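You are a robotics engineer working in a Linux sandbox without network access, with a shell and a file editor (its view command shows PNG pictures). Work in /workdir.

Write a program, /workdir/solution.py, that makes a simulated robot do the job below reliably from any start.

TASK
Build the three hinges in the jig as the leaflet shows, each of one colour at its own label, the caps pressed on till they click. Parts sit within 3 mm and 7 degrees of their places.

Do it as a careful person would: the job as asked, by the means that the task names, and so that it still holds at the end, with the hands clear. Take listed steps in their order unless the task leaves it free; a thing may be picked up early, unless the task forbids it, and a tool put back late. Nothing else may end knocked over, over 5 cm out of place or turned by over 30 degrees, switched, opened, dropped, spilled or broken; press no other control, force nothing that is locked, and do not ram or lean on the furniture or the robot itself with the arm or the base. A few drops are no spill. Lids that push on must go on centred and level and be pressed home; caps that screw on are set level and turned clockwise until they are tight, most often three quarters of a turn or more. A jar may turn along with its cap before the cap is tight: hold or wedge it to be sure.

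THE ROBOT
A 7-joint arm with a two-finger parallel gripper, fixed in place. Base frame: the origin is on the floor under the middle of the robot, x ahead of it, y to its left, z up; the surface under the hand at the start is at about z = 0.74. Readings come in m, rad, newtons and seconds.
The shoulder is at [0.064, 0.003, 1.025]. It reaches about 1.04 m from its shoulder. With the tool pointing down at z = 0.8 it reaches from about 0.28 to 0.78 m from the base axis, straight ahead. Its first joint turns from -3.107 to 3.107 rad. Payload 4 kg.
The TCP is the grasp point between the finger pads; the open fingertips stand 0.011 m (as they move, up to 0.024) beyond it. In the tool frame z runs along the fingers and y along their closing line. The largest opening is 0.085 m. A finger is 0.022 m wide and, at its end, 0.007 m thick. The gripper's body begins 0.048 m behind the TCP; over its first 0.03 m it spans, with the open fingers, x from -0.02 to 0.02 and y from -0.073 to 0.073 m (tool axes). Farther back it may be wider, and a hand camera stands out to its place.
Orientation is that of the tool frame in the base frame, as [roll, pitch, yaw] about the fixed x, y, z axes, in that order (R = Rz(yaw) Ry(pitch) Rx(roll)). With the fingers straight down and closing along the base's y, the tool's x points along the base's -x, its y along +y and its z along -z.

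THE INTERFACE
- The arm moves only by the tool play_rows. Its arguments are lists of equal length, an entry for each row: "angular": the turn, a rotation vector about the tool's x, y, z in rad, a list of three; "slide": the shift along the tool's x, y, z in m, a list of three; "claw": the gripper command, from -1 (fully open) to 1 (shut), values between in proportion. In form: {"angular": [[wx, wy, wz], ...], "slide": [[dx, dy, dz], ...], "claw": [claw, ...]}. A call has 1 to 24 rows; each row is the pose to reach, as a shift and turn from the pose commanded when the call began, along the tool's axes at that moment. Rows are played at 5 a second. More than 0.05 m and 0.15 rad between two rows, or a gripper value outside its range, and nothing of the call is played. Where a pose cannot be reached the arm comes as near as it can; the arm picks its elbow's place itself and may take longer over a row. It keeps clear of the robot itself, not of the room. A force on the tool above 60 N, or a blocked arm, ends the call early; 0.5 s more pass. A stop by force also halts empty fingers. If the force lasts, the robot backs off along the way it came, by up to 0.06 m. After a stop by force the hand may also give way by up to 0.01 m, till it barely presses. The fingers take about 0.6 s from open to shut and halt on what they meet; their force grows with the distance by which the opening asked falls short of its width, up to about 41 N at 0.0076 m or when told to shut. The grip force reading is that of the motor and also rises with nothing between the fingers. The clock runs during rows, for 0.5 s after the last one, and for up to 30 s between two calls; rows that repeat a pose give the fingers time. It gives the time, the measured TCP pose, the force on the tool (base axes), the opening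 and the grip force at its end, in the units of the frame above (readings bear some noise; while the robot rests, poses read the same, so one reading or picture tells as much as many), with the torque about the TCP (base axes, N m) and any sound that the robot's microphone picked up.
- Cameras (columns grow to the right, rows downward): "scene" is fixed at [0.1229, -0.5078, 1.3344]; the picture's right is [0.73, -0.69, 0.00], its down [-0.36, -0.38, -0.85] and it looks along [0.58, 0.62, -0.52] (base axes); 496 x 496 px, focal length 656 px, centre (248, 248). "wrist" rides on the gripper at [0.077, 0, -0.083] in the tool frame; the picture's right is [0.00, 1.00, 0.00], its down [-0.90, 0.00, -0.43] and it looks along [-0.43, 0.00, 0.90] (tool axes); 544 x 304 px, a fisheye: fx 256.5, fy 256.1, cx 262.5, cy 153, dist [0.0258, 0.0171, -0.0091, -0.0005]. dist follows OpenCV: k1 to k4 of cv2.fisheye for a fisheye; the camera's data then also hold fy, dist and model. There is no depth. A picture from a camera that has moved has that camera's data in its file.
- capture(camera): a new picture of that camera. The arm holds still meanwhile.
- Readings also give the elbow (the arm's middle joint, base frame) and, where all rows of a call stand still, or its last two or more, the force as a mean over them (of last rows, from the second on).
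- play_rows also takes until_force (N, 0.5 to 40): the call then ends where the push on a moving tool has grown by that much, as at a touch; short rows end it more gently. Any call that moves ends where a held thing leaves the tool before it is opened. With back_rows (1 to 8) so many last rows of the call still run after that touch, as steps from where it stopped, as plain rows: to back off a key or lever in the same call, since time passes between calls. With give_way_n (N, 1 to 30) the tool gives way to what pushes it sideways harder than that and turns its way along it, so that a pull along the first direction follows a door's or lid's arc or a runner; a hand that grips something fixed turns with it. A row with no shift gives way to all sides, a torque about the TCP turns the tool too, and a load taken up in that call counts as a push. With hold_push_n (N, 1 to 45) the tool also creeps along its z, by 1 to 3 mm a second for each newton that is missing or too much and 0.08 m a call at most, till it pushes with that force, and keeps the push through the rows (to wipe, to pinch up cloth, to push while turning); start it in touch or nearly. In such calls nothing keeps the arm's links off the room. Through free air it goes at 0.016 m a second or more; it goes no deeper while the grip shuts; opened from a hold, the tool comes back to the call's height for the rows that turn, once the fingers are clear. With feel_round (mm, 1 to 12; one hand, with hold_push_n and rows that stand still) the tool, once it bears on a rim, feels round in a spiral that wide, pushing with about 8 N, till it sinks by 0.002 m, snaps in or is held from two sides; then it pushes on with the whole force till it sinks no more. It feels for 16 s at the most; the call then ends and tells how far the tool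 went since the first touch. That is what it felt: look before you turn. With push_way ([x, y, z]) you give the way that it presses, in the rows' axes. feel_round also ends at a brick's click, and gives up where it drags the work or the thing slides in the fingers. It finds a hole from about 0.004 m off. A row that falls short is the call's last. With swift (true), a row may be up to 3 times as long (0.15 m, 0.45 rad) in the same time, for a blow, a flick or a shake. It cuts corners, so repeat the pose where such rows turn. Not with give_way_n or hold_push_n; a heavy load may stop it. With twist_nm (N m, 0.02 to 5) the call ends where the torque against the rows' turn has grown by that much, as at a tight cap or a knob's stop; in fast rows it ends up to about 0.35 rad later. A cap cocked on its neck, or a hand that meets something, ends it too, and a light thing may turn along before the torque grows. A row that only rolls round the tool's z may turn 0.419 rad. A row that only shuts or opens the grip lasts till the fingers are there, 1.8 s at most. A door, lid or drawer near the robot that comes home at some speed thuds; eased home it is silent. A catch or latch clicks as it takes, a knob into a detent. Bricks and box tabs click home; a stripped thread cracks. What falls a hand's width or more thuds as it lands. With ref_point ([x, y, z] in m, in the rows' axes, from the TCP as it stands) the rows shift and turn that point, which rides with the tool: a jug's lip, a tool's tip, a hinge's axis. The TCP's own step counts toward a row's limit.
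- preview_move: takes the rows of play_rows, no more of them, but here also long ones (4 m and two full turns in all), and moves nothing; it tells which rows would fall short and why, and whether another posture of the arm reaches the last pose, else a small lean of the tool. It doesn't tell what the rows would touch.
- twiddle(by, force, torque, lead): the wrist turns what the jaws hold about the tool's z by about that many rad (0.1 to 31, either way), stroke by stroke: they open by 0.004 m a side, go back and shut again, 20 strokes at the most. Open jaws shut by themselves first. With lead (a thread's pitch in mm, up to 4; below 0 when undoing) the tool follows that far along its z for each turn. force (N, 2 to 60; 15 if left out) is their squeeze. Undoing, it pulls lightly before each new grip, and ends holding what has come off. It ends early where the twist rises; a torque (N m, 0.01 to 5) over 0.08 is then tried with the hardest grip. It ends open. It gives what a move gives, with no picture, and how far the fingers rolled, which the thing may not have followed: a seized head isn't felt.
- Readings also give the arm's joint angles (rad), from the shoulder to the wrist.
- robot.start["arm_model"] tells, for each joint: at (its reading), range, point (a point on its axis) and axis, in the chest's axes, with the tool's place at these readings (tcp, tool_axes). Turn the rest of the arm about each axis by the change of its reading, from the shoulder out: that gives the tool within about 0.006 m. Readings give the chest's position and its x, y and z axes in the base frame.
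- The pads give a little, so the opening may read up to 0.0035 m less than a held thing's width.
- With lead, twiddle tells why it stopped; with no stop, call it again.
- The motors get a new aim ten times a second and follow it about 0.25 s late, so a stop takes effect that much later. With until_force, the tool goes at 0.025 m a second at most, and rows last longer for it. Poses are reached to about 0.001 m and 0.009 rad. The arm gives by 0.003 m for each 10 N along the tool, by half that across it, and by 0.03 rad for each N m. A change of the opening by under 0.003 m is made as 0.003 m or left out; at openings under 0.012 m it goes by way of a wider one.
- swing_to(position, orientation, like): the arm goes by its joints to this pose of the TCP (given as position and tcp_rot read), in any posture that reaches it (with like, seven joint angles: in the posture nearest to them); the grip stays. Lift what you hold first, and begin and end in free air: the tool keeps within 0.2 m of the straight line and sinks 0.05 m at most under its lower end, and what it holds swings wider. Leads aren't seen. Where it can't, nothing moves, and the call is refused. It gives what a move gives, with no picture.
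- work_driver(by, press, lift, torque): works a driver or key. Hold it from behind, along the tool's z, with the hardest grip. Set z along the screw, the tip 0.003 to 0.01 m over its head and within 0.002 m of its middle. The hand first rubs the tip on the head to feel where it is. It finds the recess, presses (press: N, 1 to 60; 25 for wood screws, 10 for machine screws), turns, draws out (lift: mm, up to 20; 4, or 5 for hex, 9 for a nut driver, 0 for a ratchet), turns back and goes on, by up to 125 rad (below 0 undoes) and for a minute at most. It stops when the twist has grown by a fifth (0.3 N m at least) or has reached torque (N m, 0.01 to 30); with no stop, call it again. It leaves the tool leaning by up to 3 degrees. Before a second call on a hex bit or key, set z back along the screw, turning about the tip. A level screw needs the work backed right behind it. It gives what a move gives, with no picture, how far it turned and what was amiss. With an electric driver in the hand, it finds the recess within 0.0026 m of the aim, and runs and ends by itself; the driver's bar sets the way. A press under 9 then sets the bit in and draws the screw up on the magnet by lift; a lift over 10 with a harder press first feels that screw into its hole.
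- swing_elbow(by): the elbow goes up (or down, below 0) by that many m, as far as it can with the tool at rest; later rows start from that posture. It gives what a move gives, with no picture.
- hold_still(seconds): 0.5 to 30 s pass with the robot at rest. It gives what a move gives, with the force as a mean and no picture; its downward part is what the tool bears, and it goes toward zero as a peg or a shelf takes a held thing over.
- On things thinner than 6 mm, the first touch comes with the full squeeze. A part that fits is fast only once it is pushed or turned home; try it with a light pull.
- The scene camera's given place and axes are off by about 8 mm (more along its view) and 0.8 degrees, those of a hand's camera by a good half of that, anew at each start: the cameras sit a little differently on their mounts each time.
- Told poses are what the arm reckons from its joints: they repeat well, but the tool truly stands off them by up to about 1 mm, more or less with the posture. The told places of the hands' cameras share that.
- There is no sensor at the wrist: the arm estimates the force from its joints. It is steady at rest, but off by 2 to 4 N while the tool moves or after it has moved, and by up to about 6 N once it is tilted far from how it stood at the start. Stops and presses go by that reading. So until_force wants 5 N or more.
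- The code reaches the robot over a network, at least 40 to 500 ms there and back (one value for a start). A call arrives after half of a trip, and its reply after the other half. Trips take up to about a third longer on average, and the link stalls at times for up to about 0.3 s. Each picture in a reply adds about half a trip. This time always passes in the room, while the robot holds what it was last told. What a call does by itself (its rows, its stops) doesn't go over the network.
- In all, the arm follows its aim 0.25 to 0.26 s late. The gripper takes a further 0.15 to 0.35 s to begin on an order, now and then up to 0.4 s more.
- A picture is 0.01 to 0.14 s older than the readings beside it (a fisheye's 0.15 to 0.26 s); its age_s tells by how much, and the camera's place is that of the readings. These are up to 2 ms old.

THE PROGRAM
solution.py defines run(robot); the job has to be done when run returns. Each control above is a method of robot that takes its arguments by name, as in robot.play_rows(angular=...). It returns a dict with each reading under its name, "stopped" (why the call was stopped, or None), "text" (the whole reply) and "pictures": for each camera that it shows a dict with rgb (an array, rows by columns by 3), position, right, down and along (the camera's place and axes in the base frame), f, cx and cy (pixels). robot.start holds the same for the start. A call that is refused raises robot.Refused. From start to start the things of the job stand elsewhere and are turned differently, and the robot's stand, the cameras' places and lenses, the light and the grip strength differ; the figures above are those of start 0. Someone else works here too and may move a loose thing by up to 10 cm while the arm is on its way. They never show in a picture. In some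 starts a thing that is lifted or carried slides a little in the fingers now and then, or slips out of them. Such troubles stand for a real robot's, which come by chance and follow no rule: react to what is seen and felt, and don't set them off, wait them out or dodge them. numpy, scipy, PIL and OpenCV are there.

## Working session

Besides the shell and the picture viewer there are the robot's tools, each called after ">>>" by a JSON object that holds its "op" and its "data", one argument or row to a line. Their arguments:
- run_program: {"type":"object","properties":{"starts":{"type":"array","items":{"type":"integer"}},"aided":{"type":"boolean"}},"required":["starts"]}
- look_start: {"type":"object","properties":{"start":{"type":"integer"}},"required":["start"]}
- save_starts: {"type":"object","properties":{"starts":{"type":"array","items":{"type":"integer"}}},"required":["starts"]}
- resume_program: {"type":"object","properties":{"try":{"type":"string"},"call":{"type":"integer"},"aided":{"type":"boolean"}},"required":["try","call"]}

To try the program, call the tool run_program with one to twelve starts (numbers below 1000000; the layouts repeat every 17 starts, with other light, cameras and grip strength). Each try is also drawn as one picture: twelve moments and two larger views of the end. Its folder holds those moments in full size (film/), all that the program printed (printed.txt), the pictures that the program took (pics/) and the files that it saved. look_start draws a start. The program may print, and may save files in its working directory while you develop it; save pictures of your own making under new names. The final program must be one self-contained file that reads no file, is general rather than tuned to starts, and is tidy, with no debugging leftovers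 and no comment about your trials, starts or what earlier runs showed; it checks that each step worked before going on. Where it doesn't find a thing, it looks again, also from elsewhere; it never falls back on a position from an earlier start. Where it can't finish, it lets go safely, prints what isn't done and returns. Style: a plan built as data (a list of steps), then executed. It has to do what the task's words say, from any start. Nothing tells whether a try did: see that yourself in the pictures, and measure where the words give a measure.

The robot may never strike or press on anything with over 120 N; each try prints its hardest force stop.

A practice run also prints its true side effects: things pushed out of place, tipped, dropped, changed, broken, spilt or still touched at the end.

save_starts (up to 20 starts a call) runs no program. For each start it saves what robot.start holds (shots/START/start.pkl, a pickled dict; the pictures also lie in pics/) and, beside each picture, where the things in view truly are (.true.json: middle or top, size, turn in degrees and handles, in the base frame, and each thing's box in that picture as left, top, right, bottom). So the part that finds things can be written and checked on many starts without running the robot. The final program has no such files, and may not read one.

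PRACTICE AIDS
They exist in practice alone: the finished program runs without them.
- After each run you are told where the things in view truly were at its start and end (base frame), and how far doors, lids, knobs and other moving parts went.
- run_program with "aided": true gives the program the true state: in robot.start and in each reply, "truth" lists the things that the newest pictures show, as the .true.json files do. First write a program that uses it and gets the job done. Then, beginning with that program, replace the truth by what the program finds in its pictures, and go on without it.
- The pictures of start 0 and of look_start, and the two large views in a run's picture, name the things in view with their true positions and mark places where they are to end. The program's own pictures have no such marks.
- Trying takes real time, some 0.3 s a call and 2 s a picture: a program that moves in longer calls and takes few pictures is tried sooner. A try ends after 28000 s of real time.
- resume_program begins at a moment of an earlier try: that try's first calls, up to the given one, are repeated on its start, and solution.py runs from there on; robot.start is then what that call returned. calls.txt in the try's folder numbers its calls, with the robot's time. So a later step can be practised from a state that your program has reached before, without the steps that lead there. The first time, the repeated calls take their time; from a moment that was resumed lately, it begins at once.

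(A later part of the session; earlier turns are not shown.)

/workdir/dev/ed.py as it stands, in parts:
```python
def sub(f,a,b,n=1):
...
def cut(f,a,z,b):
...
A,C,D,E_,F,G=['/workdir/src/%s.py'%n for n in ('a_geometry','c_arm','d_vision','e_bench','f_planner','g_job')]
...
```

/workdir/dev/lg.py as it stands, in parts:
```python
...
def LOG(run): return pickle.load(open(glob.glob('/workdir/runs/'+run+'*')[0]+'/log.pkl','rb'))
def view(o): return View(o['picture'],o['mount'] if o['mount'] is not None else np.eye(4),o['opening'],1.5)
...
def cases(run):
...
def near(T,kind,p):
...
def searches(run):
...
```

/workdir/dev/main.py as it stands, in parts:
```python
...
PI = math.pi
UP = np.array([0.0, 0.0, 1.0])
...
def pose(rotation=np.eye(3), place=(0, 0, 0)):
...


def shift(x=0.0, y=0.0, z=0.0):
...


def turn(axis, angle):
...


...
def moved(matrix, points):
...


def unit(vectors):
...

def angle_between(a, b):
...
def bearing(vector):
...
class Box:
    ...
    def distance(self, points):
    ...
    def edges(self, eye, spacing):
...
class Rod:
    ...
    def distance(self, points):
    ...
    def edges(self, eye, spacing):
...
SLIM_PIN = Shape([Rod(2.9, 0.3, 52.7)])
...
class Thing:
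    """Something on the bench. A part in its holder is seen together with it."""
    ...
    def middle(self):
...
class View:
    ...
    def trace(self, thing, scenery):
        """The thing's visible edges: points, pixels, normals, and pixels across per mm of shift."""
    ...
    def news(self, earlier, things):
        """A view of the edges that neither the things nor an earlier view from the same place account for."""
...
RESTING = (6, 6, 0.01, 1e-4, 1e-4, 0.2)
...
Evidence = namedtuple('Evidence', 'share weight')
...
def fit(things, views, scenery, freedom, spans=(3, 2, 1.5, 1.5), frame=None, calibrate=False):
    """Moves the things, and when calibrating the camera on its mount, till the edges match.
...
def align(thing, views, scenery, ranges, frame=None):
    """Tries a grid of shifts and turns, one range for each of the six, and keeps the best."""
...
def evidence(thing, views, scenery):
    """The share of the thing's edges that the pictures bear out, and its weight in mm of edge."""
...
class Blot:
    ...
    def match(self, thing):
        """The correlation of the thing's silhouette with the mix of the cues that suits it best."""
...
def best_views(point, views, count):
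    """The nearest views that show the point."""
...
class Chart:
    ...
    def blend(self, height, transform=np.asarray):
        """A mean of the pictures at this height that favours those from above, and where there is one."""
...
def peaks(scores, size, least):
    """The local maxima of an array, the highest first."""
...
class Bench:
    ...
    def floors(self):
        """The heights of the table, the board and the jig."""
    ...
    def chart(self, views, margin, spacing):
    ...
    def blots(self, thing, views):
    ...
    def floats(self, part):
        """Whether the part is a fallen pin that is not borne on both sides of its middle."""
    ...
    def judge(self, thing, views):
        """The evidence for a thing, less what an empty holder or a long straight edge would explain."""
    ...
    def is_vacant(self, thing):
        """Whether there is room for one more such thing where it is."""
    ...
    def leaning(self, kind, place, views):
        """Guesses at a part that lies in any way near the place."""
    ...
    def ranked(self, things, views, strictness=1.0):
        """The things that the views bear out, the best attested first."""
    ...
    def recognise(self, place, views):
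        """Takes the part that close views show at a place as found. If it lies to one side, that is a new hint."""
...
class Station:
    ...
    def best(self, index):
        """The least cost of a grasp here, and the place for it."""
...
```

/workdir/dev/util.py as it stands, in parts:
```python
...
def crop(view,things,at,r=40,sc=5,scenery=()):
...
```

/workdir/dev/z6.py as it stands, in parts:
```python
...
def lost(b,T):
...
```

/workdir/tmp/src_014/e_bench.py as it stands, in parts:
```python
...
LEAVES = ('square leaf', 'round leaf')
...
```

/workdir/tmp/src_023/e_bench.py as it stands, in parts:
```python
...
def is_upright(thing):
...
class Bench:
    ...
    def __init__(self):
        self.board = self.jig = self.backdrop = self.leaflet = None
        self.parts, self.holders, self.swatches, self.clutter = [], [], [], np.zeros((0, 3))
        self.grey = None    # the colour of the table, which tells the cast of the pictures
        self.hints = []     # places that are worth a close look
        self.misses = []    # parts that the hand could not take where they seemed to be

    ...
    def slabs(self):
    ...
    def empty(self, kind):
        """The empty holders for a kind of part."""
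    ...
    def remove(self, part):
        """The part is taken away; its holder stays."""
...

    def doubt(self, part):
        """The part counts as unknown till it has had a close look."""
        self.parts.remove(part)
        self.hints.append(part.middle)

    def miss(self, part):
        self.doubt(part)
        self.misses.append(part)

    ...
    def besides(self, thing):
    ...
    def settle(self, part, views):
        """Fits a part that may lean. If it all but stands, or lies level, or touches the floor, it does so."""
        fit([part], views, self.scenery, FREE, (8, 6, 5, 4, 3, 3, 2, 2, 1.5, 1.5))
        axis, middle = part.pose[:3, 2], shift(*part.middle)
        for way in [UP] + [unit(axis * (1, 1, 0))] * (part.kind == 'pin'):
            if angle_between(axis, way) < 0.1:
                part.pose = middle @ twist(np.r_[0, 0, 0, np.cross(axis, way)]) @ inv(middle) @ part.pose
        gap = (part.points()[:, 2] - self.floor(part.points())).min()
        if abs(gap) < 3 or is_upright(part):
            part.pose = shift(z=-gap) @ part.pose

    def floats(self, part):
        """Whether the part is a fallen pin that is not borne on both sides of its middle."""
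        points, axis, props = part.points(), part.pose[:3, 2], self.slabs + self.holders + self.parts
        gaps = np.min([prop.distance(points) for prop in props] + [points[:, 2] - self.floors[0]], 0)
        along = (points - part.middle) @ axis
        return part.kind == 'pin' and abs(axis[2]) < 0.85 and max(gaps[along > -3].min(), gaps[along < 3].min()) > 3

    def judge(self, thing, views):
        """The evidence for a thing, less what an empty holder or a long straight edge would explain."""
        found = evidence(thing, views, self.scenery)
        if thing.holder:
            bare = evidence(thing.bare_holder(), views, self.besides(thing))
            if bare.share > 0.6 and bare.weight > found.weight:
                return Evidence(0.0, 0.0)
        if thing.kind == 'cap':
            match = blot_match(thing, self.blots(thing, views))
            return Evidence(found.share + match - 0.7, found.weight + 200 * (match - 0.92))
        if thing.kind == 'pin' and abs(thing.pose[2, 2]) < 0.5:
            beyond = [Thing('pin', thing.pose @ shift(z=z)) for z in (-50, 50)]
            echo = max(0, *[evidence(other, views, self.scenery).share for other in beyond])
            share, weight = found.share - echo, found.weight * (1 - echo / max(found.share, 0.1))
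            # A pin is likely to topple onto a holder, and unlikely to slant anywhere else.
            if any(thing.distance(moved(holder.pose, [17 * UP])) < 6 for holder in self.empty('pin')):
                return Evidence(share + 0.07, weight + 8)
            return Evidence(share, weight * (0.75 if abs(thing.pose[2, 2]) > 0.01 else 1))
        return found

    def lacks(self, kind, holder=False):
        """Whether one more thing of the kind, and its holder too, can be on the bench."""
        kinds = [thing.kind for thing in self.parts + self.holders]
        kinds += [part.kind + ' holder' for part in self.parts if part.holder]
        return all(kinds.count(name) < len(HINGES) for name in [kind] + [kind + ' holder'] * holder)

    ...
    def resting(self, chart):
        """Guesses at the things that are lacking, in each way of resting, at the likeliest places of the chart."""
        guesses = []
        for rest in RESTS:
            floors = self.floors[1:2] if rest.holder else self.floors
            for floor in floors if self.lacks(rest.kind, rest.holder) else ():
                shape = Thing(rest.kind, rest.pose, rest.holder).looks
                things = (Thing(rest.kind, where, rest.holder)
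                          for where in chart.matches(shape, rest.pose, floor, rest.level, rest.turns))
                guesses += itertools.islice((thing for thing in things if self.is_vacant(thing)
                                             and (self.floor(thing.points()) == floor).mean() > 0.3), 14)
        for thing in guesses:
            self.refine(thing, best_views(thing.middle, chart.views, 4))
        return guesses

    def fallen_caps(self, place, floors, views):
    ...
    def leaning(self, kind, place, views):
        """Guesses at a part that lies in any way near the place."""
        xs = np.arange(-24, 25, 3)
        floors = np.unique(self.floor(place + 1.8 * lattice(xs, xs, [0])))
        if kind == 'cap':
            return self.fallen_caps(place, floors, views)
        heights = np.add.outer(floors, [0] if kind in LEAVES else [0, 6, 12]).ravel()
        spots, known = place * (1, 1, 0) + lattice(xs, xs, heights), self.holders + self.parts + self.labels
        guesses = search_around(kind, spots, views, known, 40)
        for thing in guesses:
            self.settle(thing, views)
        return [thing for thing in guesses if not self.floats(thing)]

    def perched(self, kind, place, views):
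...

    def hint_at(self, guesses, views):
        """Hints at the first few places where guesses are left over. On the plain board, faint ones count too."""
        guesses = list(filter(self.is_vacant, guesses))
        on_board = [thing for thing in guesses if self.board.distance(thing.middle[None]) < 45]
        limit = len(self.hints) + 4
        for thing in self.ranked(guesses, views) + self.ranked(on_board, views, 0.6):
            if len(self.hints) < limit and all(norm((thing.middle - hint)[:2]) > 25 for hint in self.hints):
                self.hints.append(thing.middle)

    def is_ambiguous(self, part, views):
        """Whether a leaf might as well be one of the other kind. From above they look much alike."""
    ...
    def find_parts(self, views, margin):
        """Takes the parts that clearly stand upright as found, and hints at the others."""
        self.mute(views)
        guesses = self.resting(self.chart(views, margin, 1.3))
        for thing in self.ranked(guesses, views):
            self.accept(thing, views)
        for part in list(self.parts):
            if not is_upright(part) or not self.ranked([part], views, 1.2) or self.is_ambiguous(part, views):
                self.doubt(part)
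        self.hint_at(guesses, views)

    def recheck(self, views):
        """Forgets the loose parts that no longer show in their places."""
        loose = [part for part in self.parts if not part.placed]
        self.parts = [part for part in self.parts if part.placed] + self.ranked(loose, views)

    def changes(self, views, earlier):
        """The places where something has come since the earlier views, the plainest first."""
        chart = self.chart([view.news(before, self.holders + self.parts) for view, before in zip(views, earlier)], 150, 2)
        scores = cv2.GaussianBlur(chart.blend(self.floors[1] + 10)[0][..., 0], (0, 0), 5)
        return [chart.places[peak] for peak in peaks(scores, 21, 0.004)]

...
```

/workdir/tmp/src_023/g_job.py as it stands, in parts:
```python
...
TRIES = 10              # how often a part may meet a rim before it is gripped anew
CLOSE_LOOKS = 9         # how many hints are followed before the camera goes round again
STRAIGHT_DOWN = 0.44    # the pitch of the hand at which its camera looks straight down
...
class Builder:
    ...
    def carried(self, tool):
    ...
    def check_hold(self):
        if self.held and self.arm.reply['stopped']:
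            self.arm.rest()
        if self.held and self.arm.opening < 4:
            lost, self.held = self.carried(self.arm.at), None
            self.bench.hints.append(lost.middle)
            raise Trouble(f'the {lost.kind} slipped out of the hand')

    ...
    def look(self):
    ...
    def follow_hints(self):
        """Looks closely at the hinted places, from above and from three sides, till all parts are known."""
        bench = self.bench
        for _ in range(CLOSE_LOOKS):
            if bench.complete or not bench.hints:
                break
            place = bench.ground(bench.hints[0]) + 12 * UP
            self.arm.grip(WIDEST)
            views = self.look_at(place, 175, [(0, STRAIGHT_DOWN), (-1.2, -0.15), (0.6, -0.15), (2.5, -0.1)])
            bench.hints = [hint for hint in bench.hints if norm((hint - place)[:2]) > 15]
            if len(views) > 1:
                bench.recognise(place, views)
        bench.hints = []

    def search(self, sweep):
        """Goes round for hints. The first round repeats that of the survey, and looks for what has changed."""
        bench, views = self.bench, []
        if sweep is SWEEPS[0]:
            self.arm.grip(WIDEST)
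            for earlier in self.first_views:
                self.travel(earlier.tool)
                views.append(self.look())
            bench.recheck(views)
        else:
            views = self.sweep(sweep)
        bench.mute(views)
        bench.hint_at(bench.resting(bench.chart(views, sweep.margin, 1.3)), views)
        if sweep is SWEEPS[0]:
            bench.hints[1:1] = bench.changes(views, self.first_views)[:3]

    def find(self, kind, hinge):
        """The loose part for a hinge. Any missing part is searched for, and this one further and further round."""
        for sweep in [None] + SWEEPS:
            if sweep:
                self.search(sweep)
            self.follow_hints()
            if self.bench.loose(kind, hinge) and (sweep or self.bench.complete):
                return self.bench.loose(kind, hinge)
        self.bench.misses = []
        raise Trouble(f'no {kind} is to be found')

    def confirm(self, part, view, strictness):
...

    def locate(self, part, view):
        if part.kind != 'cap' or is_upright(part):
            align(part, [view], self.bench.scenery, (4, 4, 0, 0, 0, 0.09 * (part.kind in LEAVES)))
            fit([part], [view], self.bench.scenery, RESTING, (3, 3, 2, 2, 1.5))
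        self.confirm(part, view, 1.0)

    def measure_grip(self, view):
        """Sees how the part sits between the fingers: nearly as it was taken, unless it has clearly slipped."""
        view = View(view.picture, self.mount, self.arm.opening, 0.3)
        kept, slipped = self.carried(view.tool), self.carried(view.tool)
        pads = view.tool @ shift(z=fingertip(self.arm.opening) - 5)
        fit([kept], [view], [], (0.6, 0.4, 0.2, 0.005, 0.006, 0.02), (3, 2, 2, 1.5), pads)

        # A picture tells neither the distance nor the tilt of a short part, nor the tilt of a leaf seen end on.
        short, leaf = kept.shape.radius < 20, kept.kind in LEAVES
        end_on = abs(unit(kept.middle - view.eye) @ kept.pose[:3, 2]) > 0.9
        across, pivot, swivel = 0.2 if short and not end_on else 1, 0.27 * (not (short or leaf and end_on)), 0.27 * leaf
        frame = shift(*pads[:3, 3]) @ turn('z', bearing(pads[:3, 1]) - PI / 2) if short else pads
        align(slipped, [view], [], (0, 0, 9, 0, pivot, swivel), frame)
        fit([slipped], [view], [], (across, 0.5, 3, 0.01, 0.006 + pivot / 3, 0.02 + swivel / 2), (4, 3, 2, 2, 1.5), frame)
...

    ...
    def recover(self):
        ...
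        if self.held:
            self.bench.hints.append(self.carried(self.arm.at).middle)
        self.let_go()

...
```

```bash
cd /workdir && sed -n '/^\[441\]/,/^\[1130\]/p' runs/023_start211/trace.txt | grep -v "TROUBLE in [cmp]" | grep -v "recognise.*\[\]$" | cut -c1-140 | head -44; echo; sed -n '/^\[535\]/,/^\[610\]/p' runs/023_start191/trace.txt | grep -v "TROUBLE in [cmp]" | cut -c1-140
```

```text
[441] recognise [630.  97. 762.] 7s ['pin e0.45 off [ 0.2 -0.4 -0.4] tilt 90/90']
[441] plan c8.2 g1.7 w8 r635 p-25 h116 -> r509 p-25 h60 None
[445] locate [-0.23  0.4   0.  ] e0.36 off [-0.4 -0.2 -0.4] tilt 90/90
[450]     touch [625.9 108.4 776.1]
[452] floor felt -0.5 at off [0.62 0.04 0.57]
[454] picked w 8.1 grip change [-0.5  -0.   -0.51  0.   -0.   -0.  ]
[457] in hand foot [ 5.71  0.03 13.11] turn [ -0.51 264.5    6.05] e0.58 off [-1.2 -1.3 -8.4] tilt 90/75
[457] host shift [0. 0. 0.] goal [493.2  150.78 770.17]
[462] lowered: foot off [ 0.28  0.38 -1.08] force [-0.3 -0.5  0.3] w 8.1
[484] recognise [482. 132. 752.] 6s ['pin e0.38 off [-2.6 -0.3 -0.7] tilt 90/83']
[484] plan c2.7 g1.4 w8 r517 p-34 h56 -> r614 p49 h120 pin holder
[488] TROUBLE in locate the pin is not where it should be
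[490] ===== pin 2
[539] search 0 known 14 hints [[481, 134, 744], [487, 137, 0], [703, 51, 0], [705, -53, 0], [530, 340, 776]]
[673] search 1 known 14 hints [[482, 133, 744], [685, 112, 776]]
[801] search 2 known 14 hints [[482, 133, 744], [801, -298, 754]]
[841] ===== pin 2
[874] search 0 known 14 hints [[481, 134, 744], [491, 143, 0], [703, 49, 0], [703, -51, 0], [530, 340, 776]]
[887] recognise [481. 134. 752.] 5s ['pin e0.38 off [-2.2 -0.3 -0.4] tilt 90/83']
[887] plan c2.4 g1.2 w8 r514 p-42 h56 -> r625 p41 h-90 pin holder
[891] locate [-2.12 -4.16  0.  ] e0.41 off [-4.  -4.7 -0. ] tilt 90/83
[896]     touch [492.1 145.4 765. ]
[898] floor felt -0.3 at off [-0.42 -0.14  0.58]
[900] picked w 8.1 grip change [-0.68  0.   -0.3   0.    0.    0.  ]
[905] in hand foot [-3.95  0.34 -0.07] turn [  -3.86 -134.4   -14.42] e0.51 off [-1.1 -0.2 -7.9] tilt 173/8
[905] host shift [ 0.04 -0.15  0.  ] goal [589.54 213.11 797.1 ]
[910]     touch [589.2 213.3 805.7]
[911] lowered: foot off [-0.19  0.34  8.53] force [-1.21 -0.54  1.55] w 8.1
[913] plan c0.4 g0.4 w8 r619 p-0 h15 -> r698 p0 h0 square leaf
[919] TROUBLE in locate the pin is not where it should be
[921] ===== pin 2
[969] search 0 known 14 hints [[529, 340, 776], [611, 159, 0], [703, 51, 0], [705, 3, 0], [589, 190, 776], [722, -81, 754]]
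[1137] search 1 known 14 hints [[685, 113, 776], [800, -301, 754]]
[1266] search 2 known 14 hints []
[1268] ===== pin 2
[1299] search 0 known 14 hints [[589, 190, 776], [611, 161, 0], [703, 51, 0], [705, 3, 0], [529, 340, 776]]
[1451] search 1 known 14 hints []
[1540] search 2 known 14 hints [[801, -304, 754]]
[1566] ===== pin 2
[1599] search 0 known 14 hints [[800, -305, 754], [611, 159, 0], [705, 51, 0], [705, 3, 0], [529, 340, 776], [589, 190, 776]]
[1773] search 1 known 14 hints [[685, 112, 776]]
[1881] search 2 known 14 hints []
[1883] ===== pin 2
[1914] search 0 known 14 hints [[589, 190, 776], [611, 159, 0], [703, 51, 0], [705, 3, 0], [529, 340, 776], [707, 22, 776]]

[535] recognise [ 409. -508.  784.] 6s ['pin e0.55 off [-0.3 -0.4  0.6] tilt 180/0']
[535] plan c0.5 g0.4 w8 r651 p8 h-55 -> r723 p8 h-60 square leaf
[540] locate [ 0.18  0.18 -0.  ] e0.61 off [-0.3  0.1  0.6] tilt 180/0
[546] picked w 7.9 grip change [ 0.42  0.    0.3   0.   -0.    0.  ]
[549] in hand foot [-0.5  -0.09 -0.06] turn [-0.33 -0.67 -0.38] e0.70 off [-0.5  0.6  0.1] tilt 180/0
[549] host shift [ 0.01 -0.1   0.  ] goal [ 375.16 -618.51  826.16]
[554] lowered: foot off [ 0.13  0.19 -0.46] force [ 0.  -0.2  0.3] w 7.9
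[558] seat True [-0.   -0.03  0.   -6.63 -4.75  0.05] e0.64 off [-0.3  0.4  0.6] tilt 180/0
[558] ===== pin 2
[558] plan c0.9 g0.4 w8 r589 p16 h-105 -> r774 p16 h-75 square leaf
[563] locate [-0.25  0.19  0.  ] e0.64 off [-0.5  0.   0.6] tilt 0/0
[569] picked w 7.6 grip change [ 0.16  0.   -0.3   0.    0.    0.  ]
[572] in hand foot [-0.15 -0.11  4.39] turn [ 6.61 -3.09  7.7 ] e0.24 off [-0.1 -0.6  3.3] tilt 0/0
[572] host shift [-0.   0.1  0. ] goal [ 324.96 -700.47  830.57]
[577] lowered: foot off [ 0.34 -0.7   2.74] force [-0.3  3.7  4. ] w 7.6
[581] seat False [ 0.03  0.08  5.99 -6.74  2.2   0.  ] e0.24 off [-0.3 -0.8  6.6] tilt 0/0
[581] plan c0.8 g0.4 w8 r773 p16 h-76 -> r774 p16 h-75 square leaf
[585] TROUBLE in locate the pin is not where it should be
[587] ===== pin 2
[605] recognise [ 326. -706.  784.] 6s ['pin e0.56 off [-0.2 -0.8  0.6] tilt 0/0']
[605] plan c0.8 g0.4 w8 r773 p16 h-75 -> r774 p16 h-75 square leaf
[610] TROUBLE in locate the pin is not where it should be
```

```bash
cd /workdir && dev/py - <<'E'
from lg import *
rows=[]
c=np.array([684,51,781.])
for n,b,new,old,T in searches('023_start224'):
    if n!=1012: continue
    vs=best_views(c,new,5);rows.append(np.hstack([crop(v,[],c,40,3) for v in (vs*2)[:5]]))
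    ch=b.chart([v.news(o,b.holders+b.parts) for v,o in zip(new,old)],150,2);sc=cv2.GaussianBlur(ch.blend(b.floors[1]+10)[0][...,0],(0,0),5)
    print([(ch.places[p][:2].round().tolist(),round(float(sc[p]),4)) for p in peaks(sc,21,.001)[:8]]);break
for n,b,p,vs,T in cases('023_start224'):
    if n==980: rows.append(np.hstack([crop(v,[],c,40,3) for v in (vs*2)[:5]]));break
L=LOG('023_start191');ims=[]
for n in (585,610,634,657,679):
    o=[o for o in L if o.get('tag')=='look' and o['n']<=n][-1];v=view(o);t=[Thing(*t) for t in o['things'] if t[0]=='pin'][-1]
    S=[Thing(*t) for t in o['things']];print(n,t.middle.round(),np.round(evidence(t,[v],S[:-1]),2),len(v.trace(t,S[:-1])[0]));ims.append(crop(v,[t],t.middle,60,2,S[:-1]))
rows.append(np.hstack(ims))
L=LOG('023_start211');ims=[]
for n in (484,488,887,919,915):
    o=[o for o in L if o.get('tag')=='look' and o['n']<=n][-1];v=view(o);ims.append(crop(v,[],np.array([482,132,745.]),60,2))
rows.append(np.hstack(ims))
cv2.imwrite('/workdir/tmp/a.png',np.vstack(rows)[...,::-1])
E
```

```text
[([952.0, 424.0], 0.0879), ([709.0, -2.0], 0.0844), ([705.0, -76.0], 0.0658), ([704.0, 110.0], 0.0632), ([716.0, 160.0], 0.0622), ([438.0, 405.0], 0.0594), ([930.0, 202.0], 0.0501), ([482.0, 437.0], 0.0355)]
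585 [ 326. -706.  807.] [0.28 2.37] 28
610 [ 326. -705.  801.] [0.27 2.15] 28
634 [ 326. -706.  800.] [ 0.21 -0.56] 28
657 [ 326. -705.  800.] [0.34 4.97] 28
679 [ 326. -705.  800.] [ 0.21 -0.36] 28
```

View /workdir/tmp/a.png

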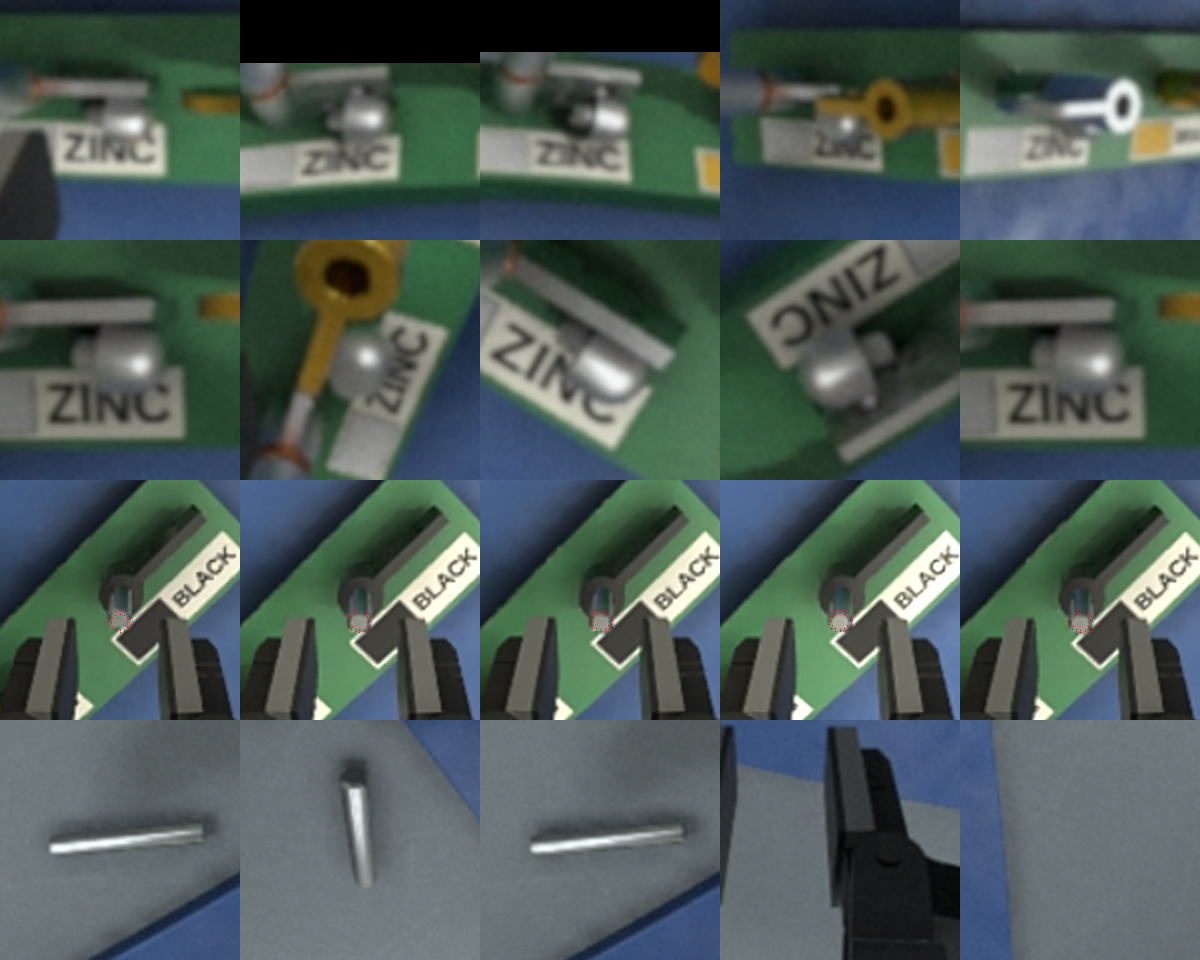

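```bash
cd /workdir && dev/py - <<'E'
from lg import *
rows=[]
c=np.array([684,51,781.])
for n,b,p,vs,T in cases('023_start224'):
    if n in (980,1046):
        for off in ((0,0,3),(-20,-12,3)):
            b2=copy.deepcopy(b);pre=len(b2.parts);b2.hints=[];b2.recognise(c+off,vs);print(n,off,[(q.kind,(q.middle-c).round(),np.round(b2.judge(q,vs),2)) for q in b2.parts[pre:]],b2.hints)
    if n>1046: break
c=np.array([604,166,763.]);k=0
for n,b,p,vs,T in cases('023_start211'):
    if n<919 or norm((p-c)[:2])>30: continue
    t=near(T,'pin',c);best=None
    for yaw in np.linspace(0,2*PI,36,endpoint=False):
        g=Thing('pin',shift(*c)@turn('z',yaw)@turn('y',math.radians(t['tilt']))@shift(z=-26.5))
        fit([g],vs,b.scenery,(1,1,1,.03,.03,.1));e=b.judge(g,vs)
        if best is None or e.weight>best[0].weight: best=e,g
    e,g=best
    print(n,(p-c).round(),t['tilt'],np.round(e,2),'raw',np.round(evidence(g,vs,b.scenery),2),[round(float(evidence(g,[v],b.scenery).share),2) for v in vs],b.is_vacant(g),b.floats(g),'blot',[round(x.match(g),2) for x in b.blots(g,vs)])
    G=b.ranked(b.leaning('pin',p,vs),vs,.5);print('   ',['d%.1f t%.0f e%.2f w%.0f'%(norm(g.middle-c),math.degrees(angle_between(g.pose[:3,2],UP)),*b.judge(g,vs)) for g in G[:3]])
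    rows.append(np.hstack([crop(v,[g],g.middle,45,3,b.scenery) for v in (vs*2)[:4]]));k+=1
    if k==3: break
cv2.imwrite('/workdir/tmp/a.png',np.vstack(rows[:2])[...,::-1])
E
```

```text
980 (0, 0, 3) [('cap', array([3., 1., 0.]), array([  0.3 , -29.89]))] []
980 (-20, -12, 3) [] [array([685.34,  51.22, 781.11])]
1046 (0, 0, 3) [] []
1046 (-20, -12, 3) [] []
937 [-15.  24.  -1.] 69 [ 0.62 40.29] raw [ 0.66 56.7 ] [0.72, 0.71, 0.63, 0.57] True True blot [np.float64(0.9), np.float64(0.79), np.float64(0.85), np.float64(0.79)]
    []
1000 [ 7. -7. -1.] 69 [ 0.71 47.28] raw [ 0.72 63.89] [0.79, 0.72, 0.77, 0.62] True True blot [np.float64(0.85), np.float64(0.78), np.float64(0.87), np.float64(0.85)]
    ['d11.9 t90 e0.23 w2', 'd12.0 t90 e0.21 w0']
1055 [-15.  24.  -1.] 69 [ 0.65 42.86] raw [ 0.67 58.57] [0.7, 0.75, 0.65, 0.59] True True blot [np.float64(0.9), np.float64(0.81), np.float64(0.84), np.float64(0.79)]
    ['d9.5 t90 e0.37 w19', 'd8.8 t84 e0.19 w-2', 'd11.8 t90 e0.17 w-5']
```

View /workdir/tmp/a.png

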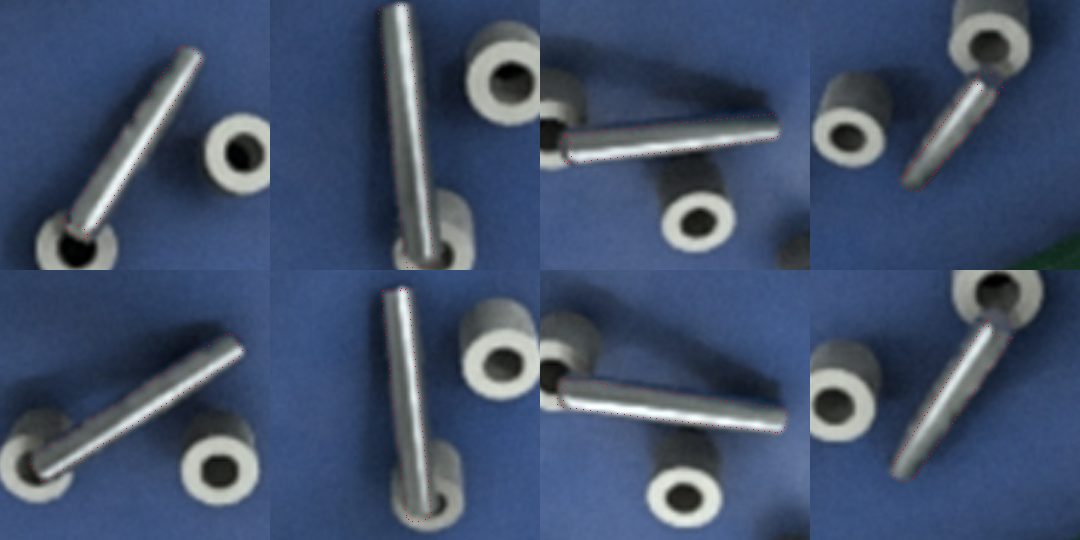

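```bash
cd /workdir && dev/py - <<'E'
from ed import *
cut(E_,"    def floats(self, part):","    def judge(",'''    def odds_of(self, pin):
        """What speaks for or against the way in which a fallen pin lies, as a share of its edges."""
        points, axis, props = pin.points(), pin.pose[:3, 2], self.slabs[:1] + self.besides(pin)
        gaps = np.min([prop.distance(points) for prop in props] + [points[:, 2] - self.floors[0]], 0)
        along = (points - pin.middle) @ axis
        if max(gaps[along > -3].min(), gaps[along < 3].min()) > 3:      # nothing bears one half of it
            return -0.15
        if any(pin.distance(moved(holder.pose, [17 * UP])) < 6 for holder in self.empty('pin')):
            return 0.07
        return -0.06 if abs(axis[2]) > 0.01 else 0.0

''')
cut(E_,"        if thing.kind == 'pin' and abs(thing.pose[2, 2]) < 0.5:\n            beyond","    def lacks(",'''        if thing.looks is SLIM_PIN:
            beyond = [Thing('pin', thing.pose @ shift(z=z)) for z in (-50, 50)]
            echo, odds = max(0, *[evidence(other, views, self.scenery).share for other in beyond]), self.odds_of(thing)
            return Evidence(found.share - echo + odds, found.weight * (1 - echo / max(found.share, 0.1)) + 120 * odds)
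        return found

''')
sub(E_,"        return [thing for thing in guesses if not self.floats(thing)]\n","        return guesses\n")
sub(E_,'''        for way in [UP] + [unit(axis * (1, 1, 0))] * (part.kind == 'pin'):
            if angle_between(axis, way) < 0.1:
''','''        for way, slack in ((UP, 0.1), (unit(axis * (1, 1, 0)), 0.15 * (part.kind == 'pin'))):
            if angle_between(axis, way) < slack:
''')
cut(E_,"    def doubt(self, part):","    def miss(",'''    def lose(self, part):
        """A part is to be looked for where it was last, and then further and further around."""
        self.hints.append(part.middle)
        spiral = [part.middle + 20 * math.sqrt(k) * turn('z', 2.4 * k)[:3, 0] for k in range(2, 60)]
        self.trails[part.kind], self.barren = iter(spiral), []

    def doubt(self, part):
        """The part counts as unknown till it has had a close look."""
        self.remove(part)
        self.lose(part)

''')
sub(E_,"        self.misses = []    # parts","        self.trails = {}    # for a kind of part, more such places around where one was lost\n        self.barren = []    # places that have had a close look\n        self.misses = []    # parts")
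sub(E_,'''or self.is_ambiguous(part, views):
                self.doubt(part)
''','''or self.is_ambiguous(part, views):
                self.parts.remove(part)
                self.hints.append(part.middle)
''')
sub(E_,'''        loose = [part for part in self.parts if not part.placed]
        self.parts = [part for part in self.parts if part.placed] + self.ranked(loose, views)
''','''        for part in [part for part in self.parts if not part.placed and not self.ranked([part], views)]:
            self.remove(part)
''')
sub(E_,'''        guesses = list(filter(self.is_vacant, guesses))
        on_board''','''        guesses = [thing for thing in guesses if self.is_vacant(thing) and self.is_promising(thing.middle)]
        on_board''')
sub(E_,'''    def hint_at(self, guesses, views):
''','''    def is_promising(self, place):
        return sum(norm((place - other)[:2]) < 15 for other in self.barren) < 2

    def hint_at(self, guesses, views):
''')
sub(E_,"        return [chart.places[peak] for peak in peaks(scores, 21, 0.004)]","        return list(filter(self.is_promising, (chart.places[peak] for peak in peaks(scores, 21, 0.004))))")
sub(G,"            self.bench.hints.append(lost.middle)\n","            self.bench.lose(lost)\n")
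sub(G,"            self.bench.hints.append(self.carried(self.arm.at).middle)\n","            self.bench.lose(self.carried(self.arm.at))\n")
sub(G,'''            bench.hints = [hint for hint in bench.hints if norm((hint - place)[:2]) > 15]
''','''            bench.hints = [hint for hint in bench.hints if norm((hint - place)[:2]) > 15]
            bench.barren.append(place)
''')
sub(G,'''            bench.hints[1:1] = bench.changes(views, self.first_views)[:3]
''','''            bench.hints[1:1] = bench.changes(views, self.first_views)[:3]
        for kind in filter(bench.lacks, bench.trails):
            bench.hints += itertools.islice(bench.trails[kind], 5)
''')
sub(G,"CLOSE_LOOKS = 9     ","CLOSE_LOOKS = 13    ")
sub(G,'''        self.bench.misses = []
''','''        self.bench.misses, self.bench.barren = [], self.bench.barren[-30:]
''')
cut(G,"    def locate(self, part, view):","    def measure_grip",'''    def locate(self, part, view):
        """Refines the place of a part. Little shows of a shiny pin, and least of the ends of a fallen one."""
        if part.kind != 'cap' or is_upright(part):
            frame = shift(*part.middle) @ turn('z', bearing(part.pose[:3, 2]))
            lengthwise = 0.1 if part.looks is SLIM_PIN else 1
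            align(part, [view], self.bench.scenery, (4 * lengthwise, 4, 0, 0, 0, 0.09 * (part.kind in LEAVES)), frame)
            fit([part], [view], self.bench.scenery, (6 * lengthwise ** 2, *RESTING[1:]), (3, 3, 2, 2, 1.5), frame)
        self.confirm(part, view, 0.6 if part.kind == 'pin' else 1.0)

''')
E
grep -n "bench.misses" src/g_job.py; grep -n "def miss" -A4 src/e_bench.py; grep -n "bench.doubt\|self.doubt" src/*.py
```

```text
186:        self.bench.misses, self.bench.barren = [], self.bench.barren[-30:]
135:    def miss(self, part):
136-        self.doubt(part)
137-        self.misses.append(part)
138-
139-    def chart(self, views, margin, spacing):
src/d_vision.py:65:        self.picture, self.doubt = picture, doubt
src/d_vision.py:92:            seen[seen] = ~self.hand.hides(points[seen], self.eye, self.doubt)
src/e_bench.py:136:        self.doubt(part)
src/g_job.py:191:            self.bench.doubt(part)
src/g_job.py:337:        self.bench.doubt(part)
src/g_job.py:352:            self.bench.doubt(part)
```

```bash
cd /workdir && ls && wc -l src/*.py && cat dev/build.sh && bash dev/build.sh dev/debug.py && ls runs | tail -20
```

```text
dev
pics
runs
shots
solution.py
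src
start0
tmp
   312 src/a_geometry.py
   167 src/c_arm.py
   440 src/d_vision.py
   440 src/e_bench.py
   246 src/f_planner.py
   436 src/g_job.py
  2041 total
#!/bin/bash
cd /workdir; cat src/*.py > dev/main.py; cat dev/main.py "$@" > solution.py
020_start152
020_start160
021_start160
021_start171
021_start174
021_start178
021_start182
021_start186
022_start174
022_start178
022_start191
022_start197
022_start203
022_start209
023_start178
023_start191
023_start211
023_start217
023_start224
023_start233
```

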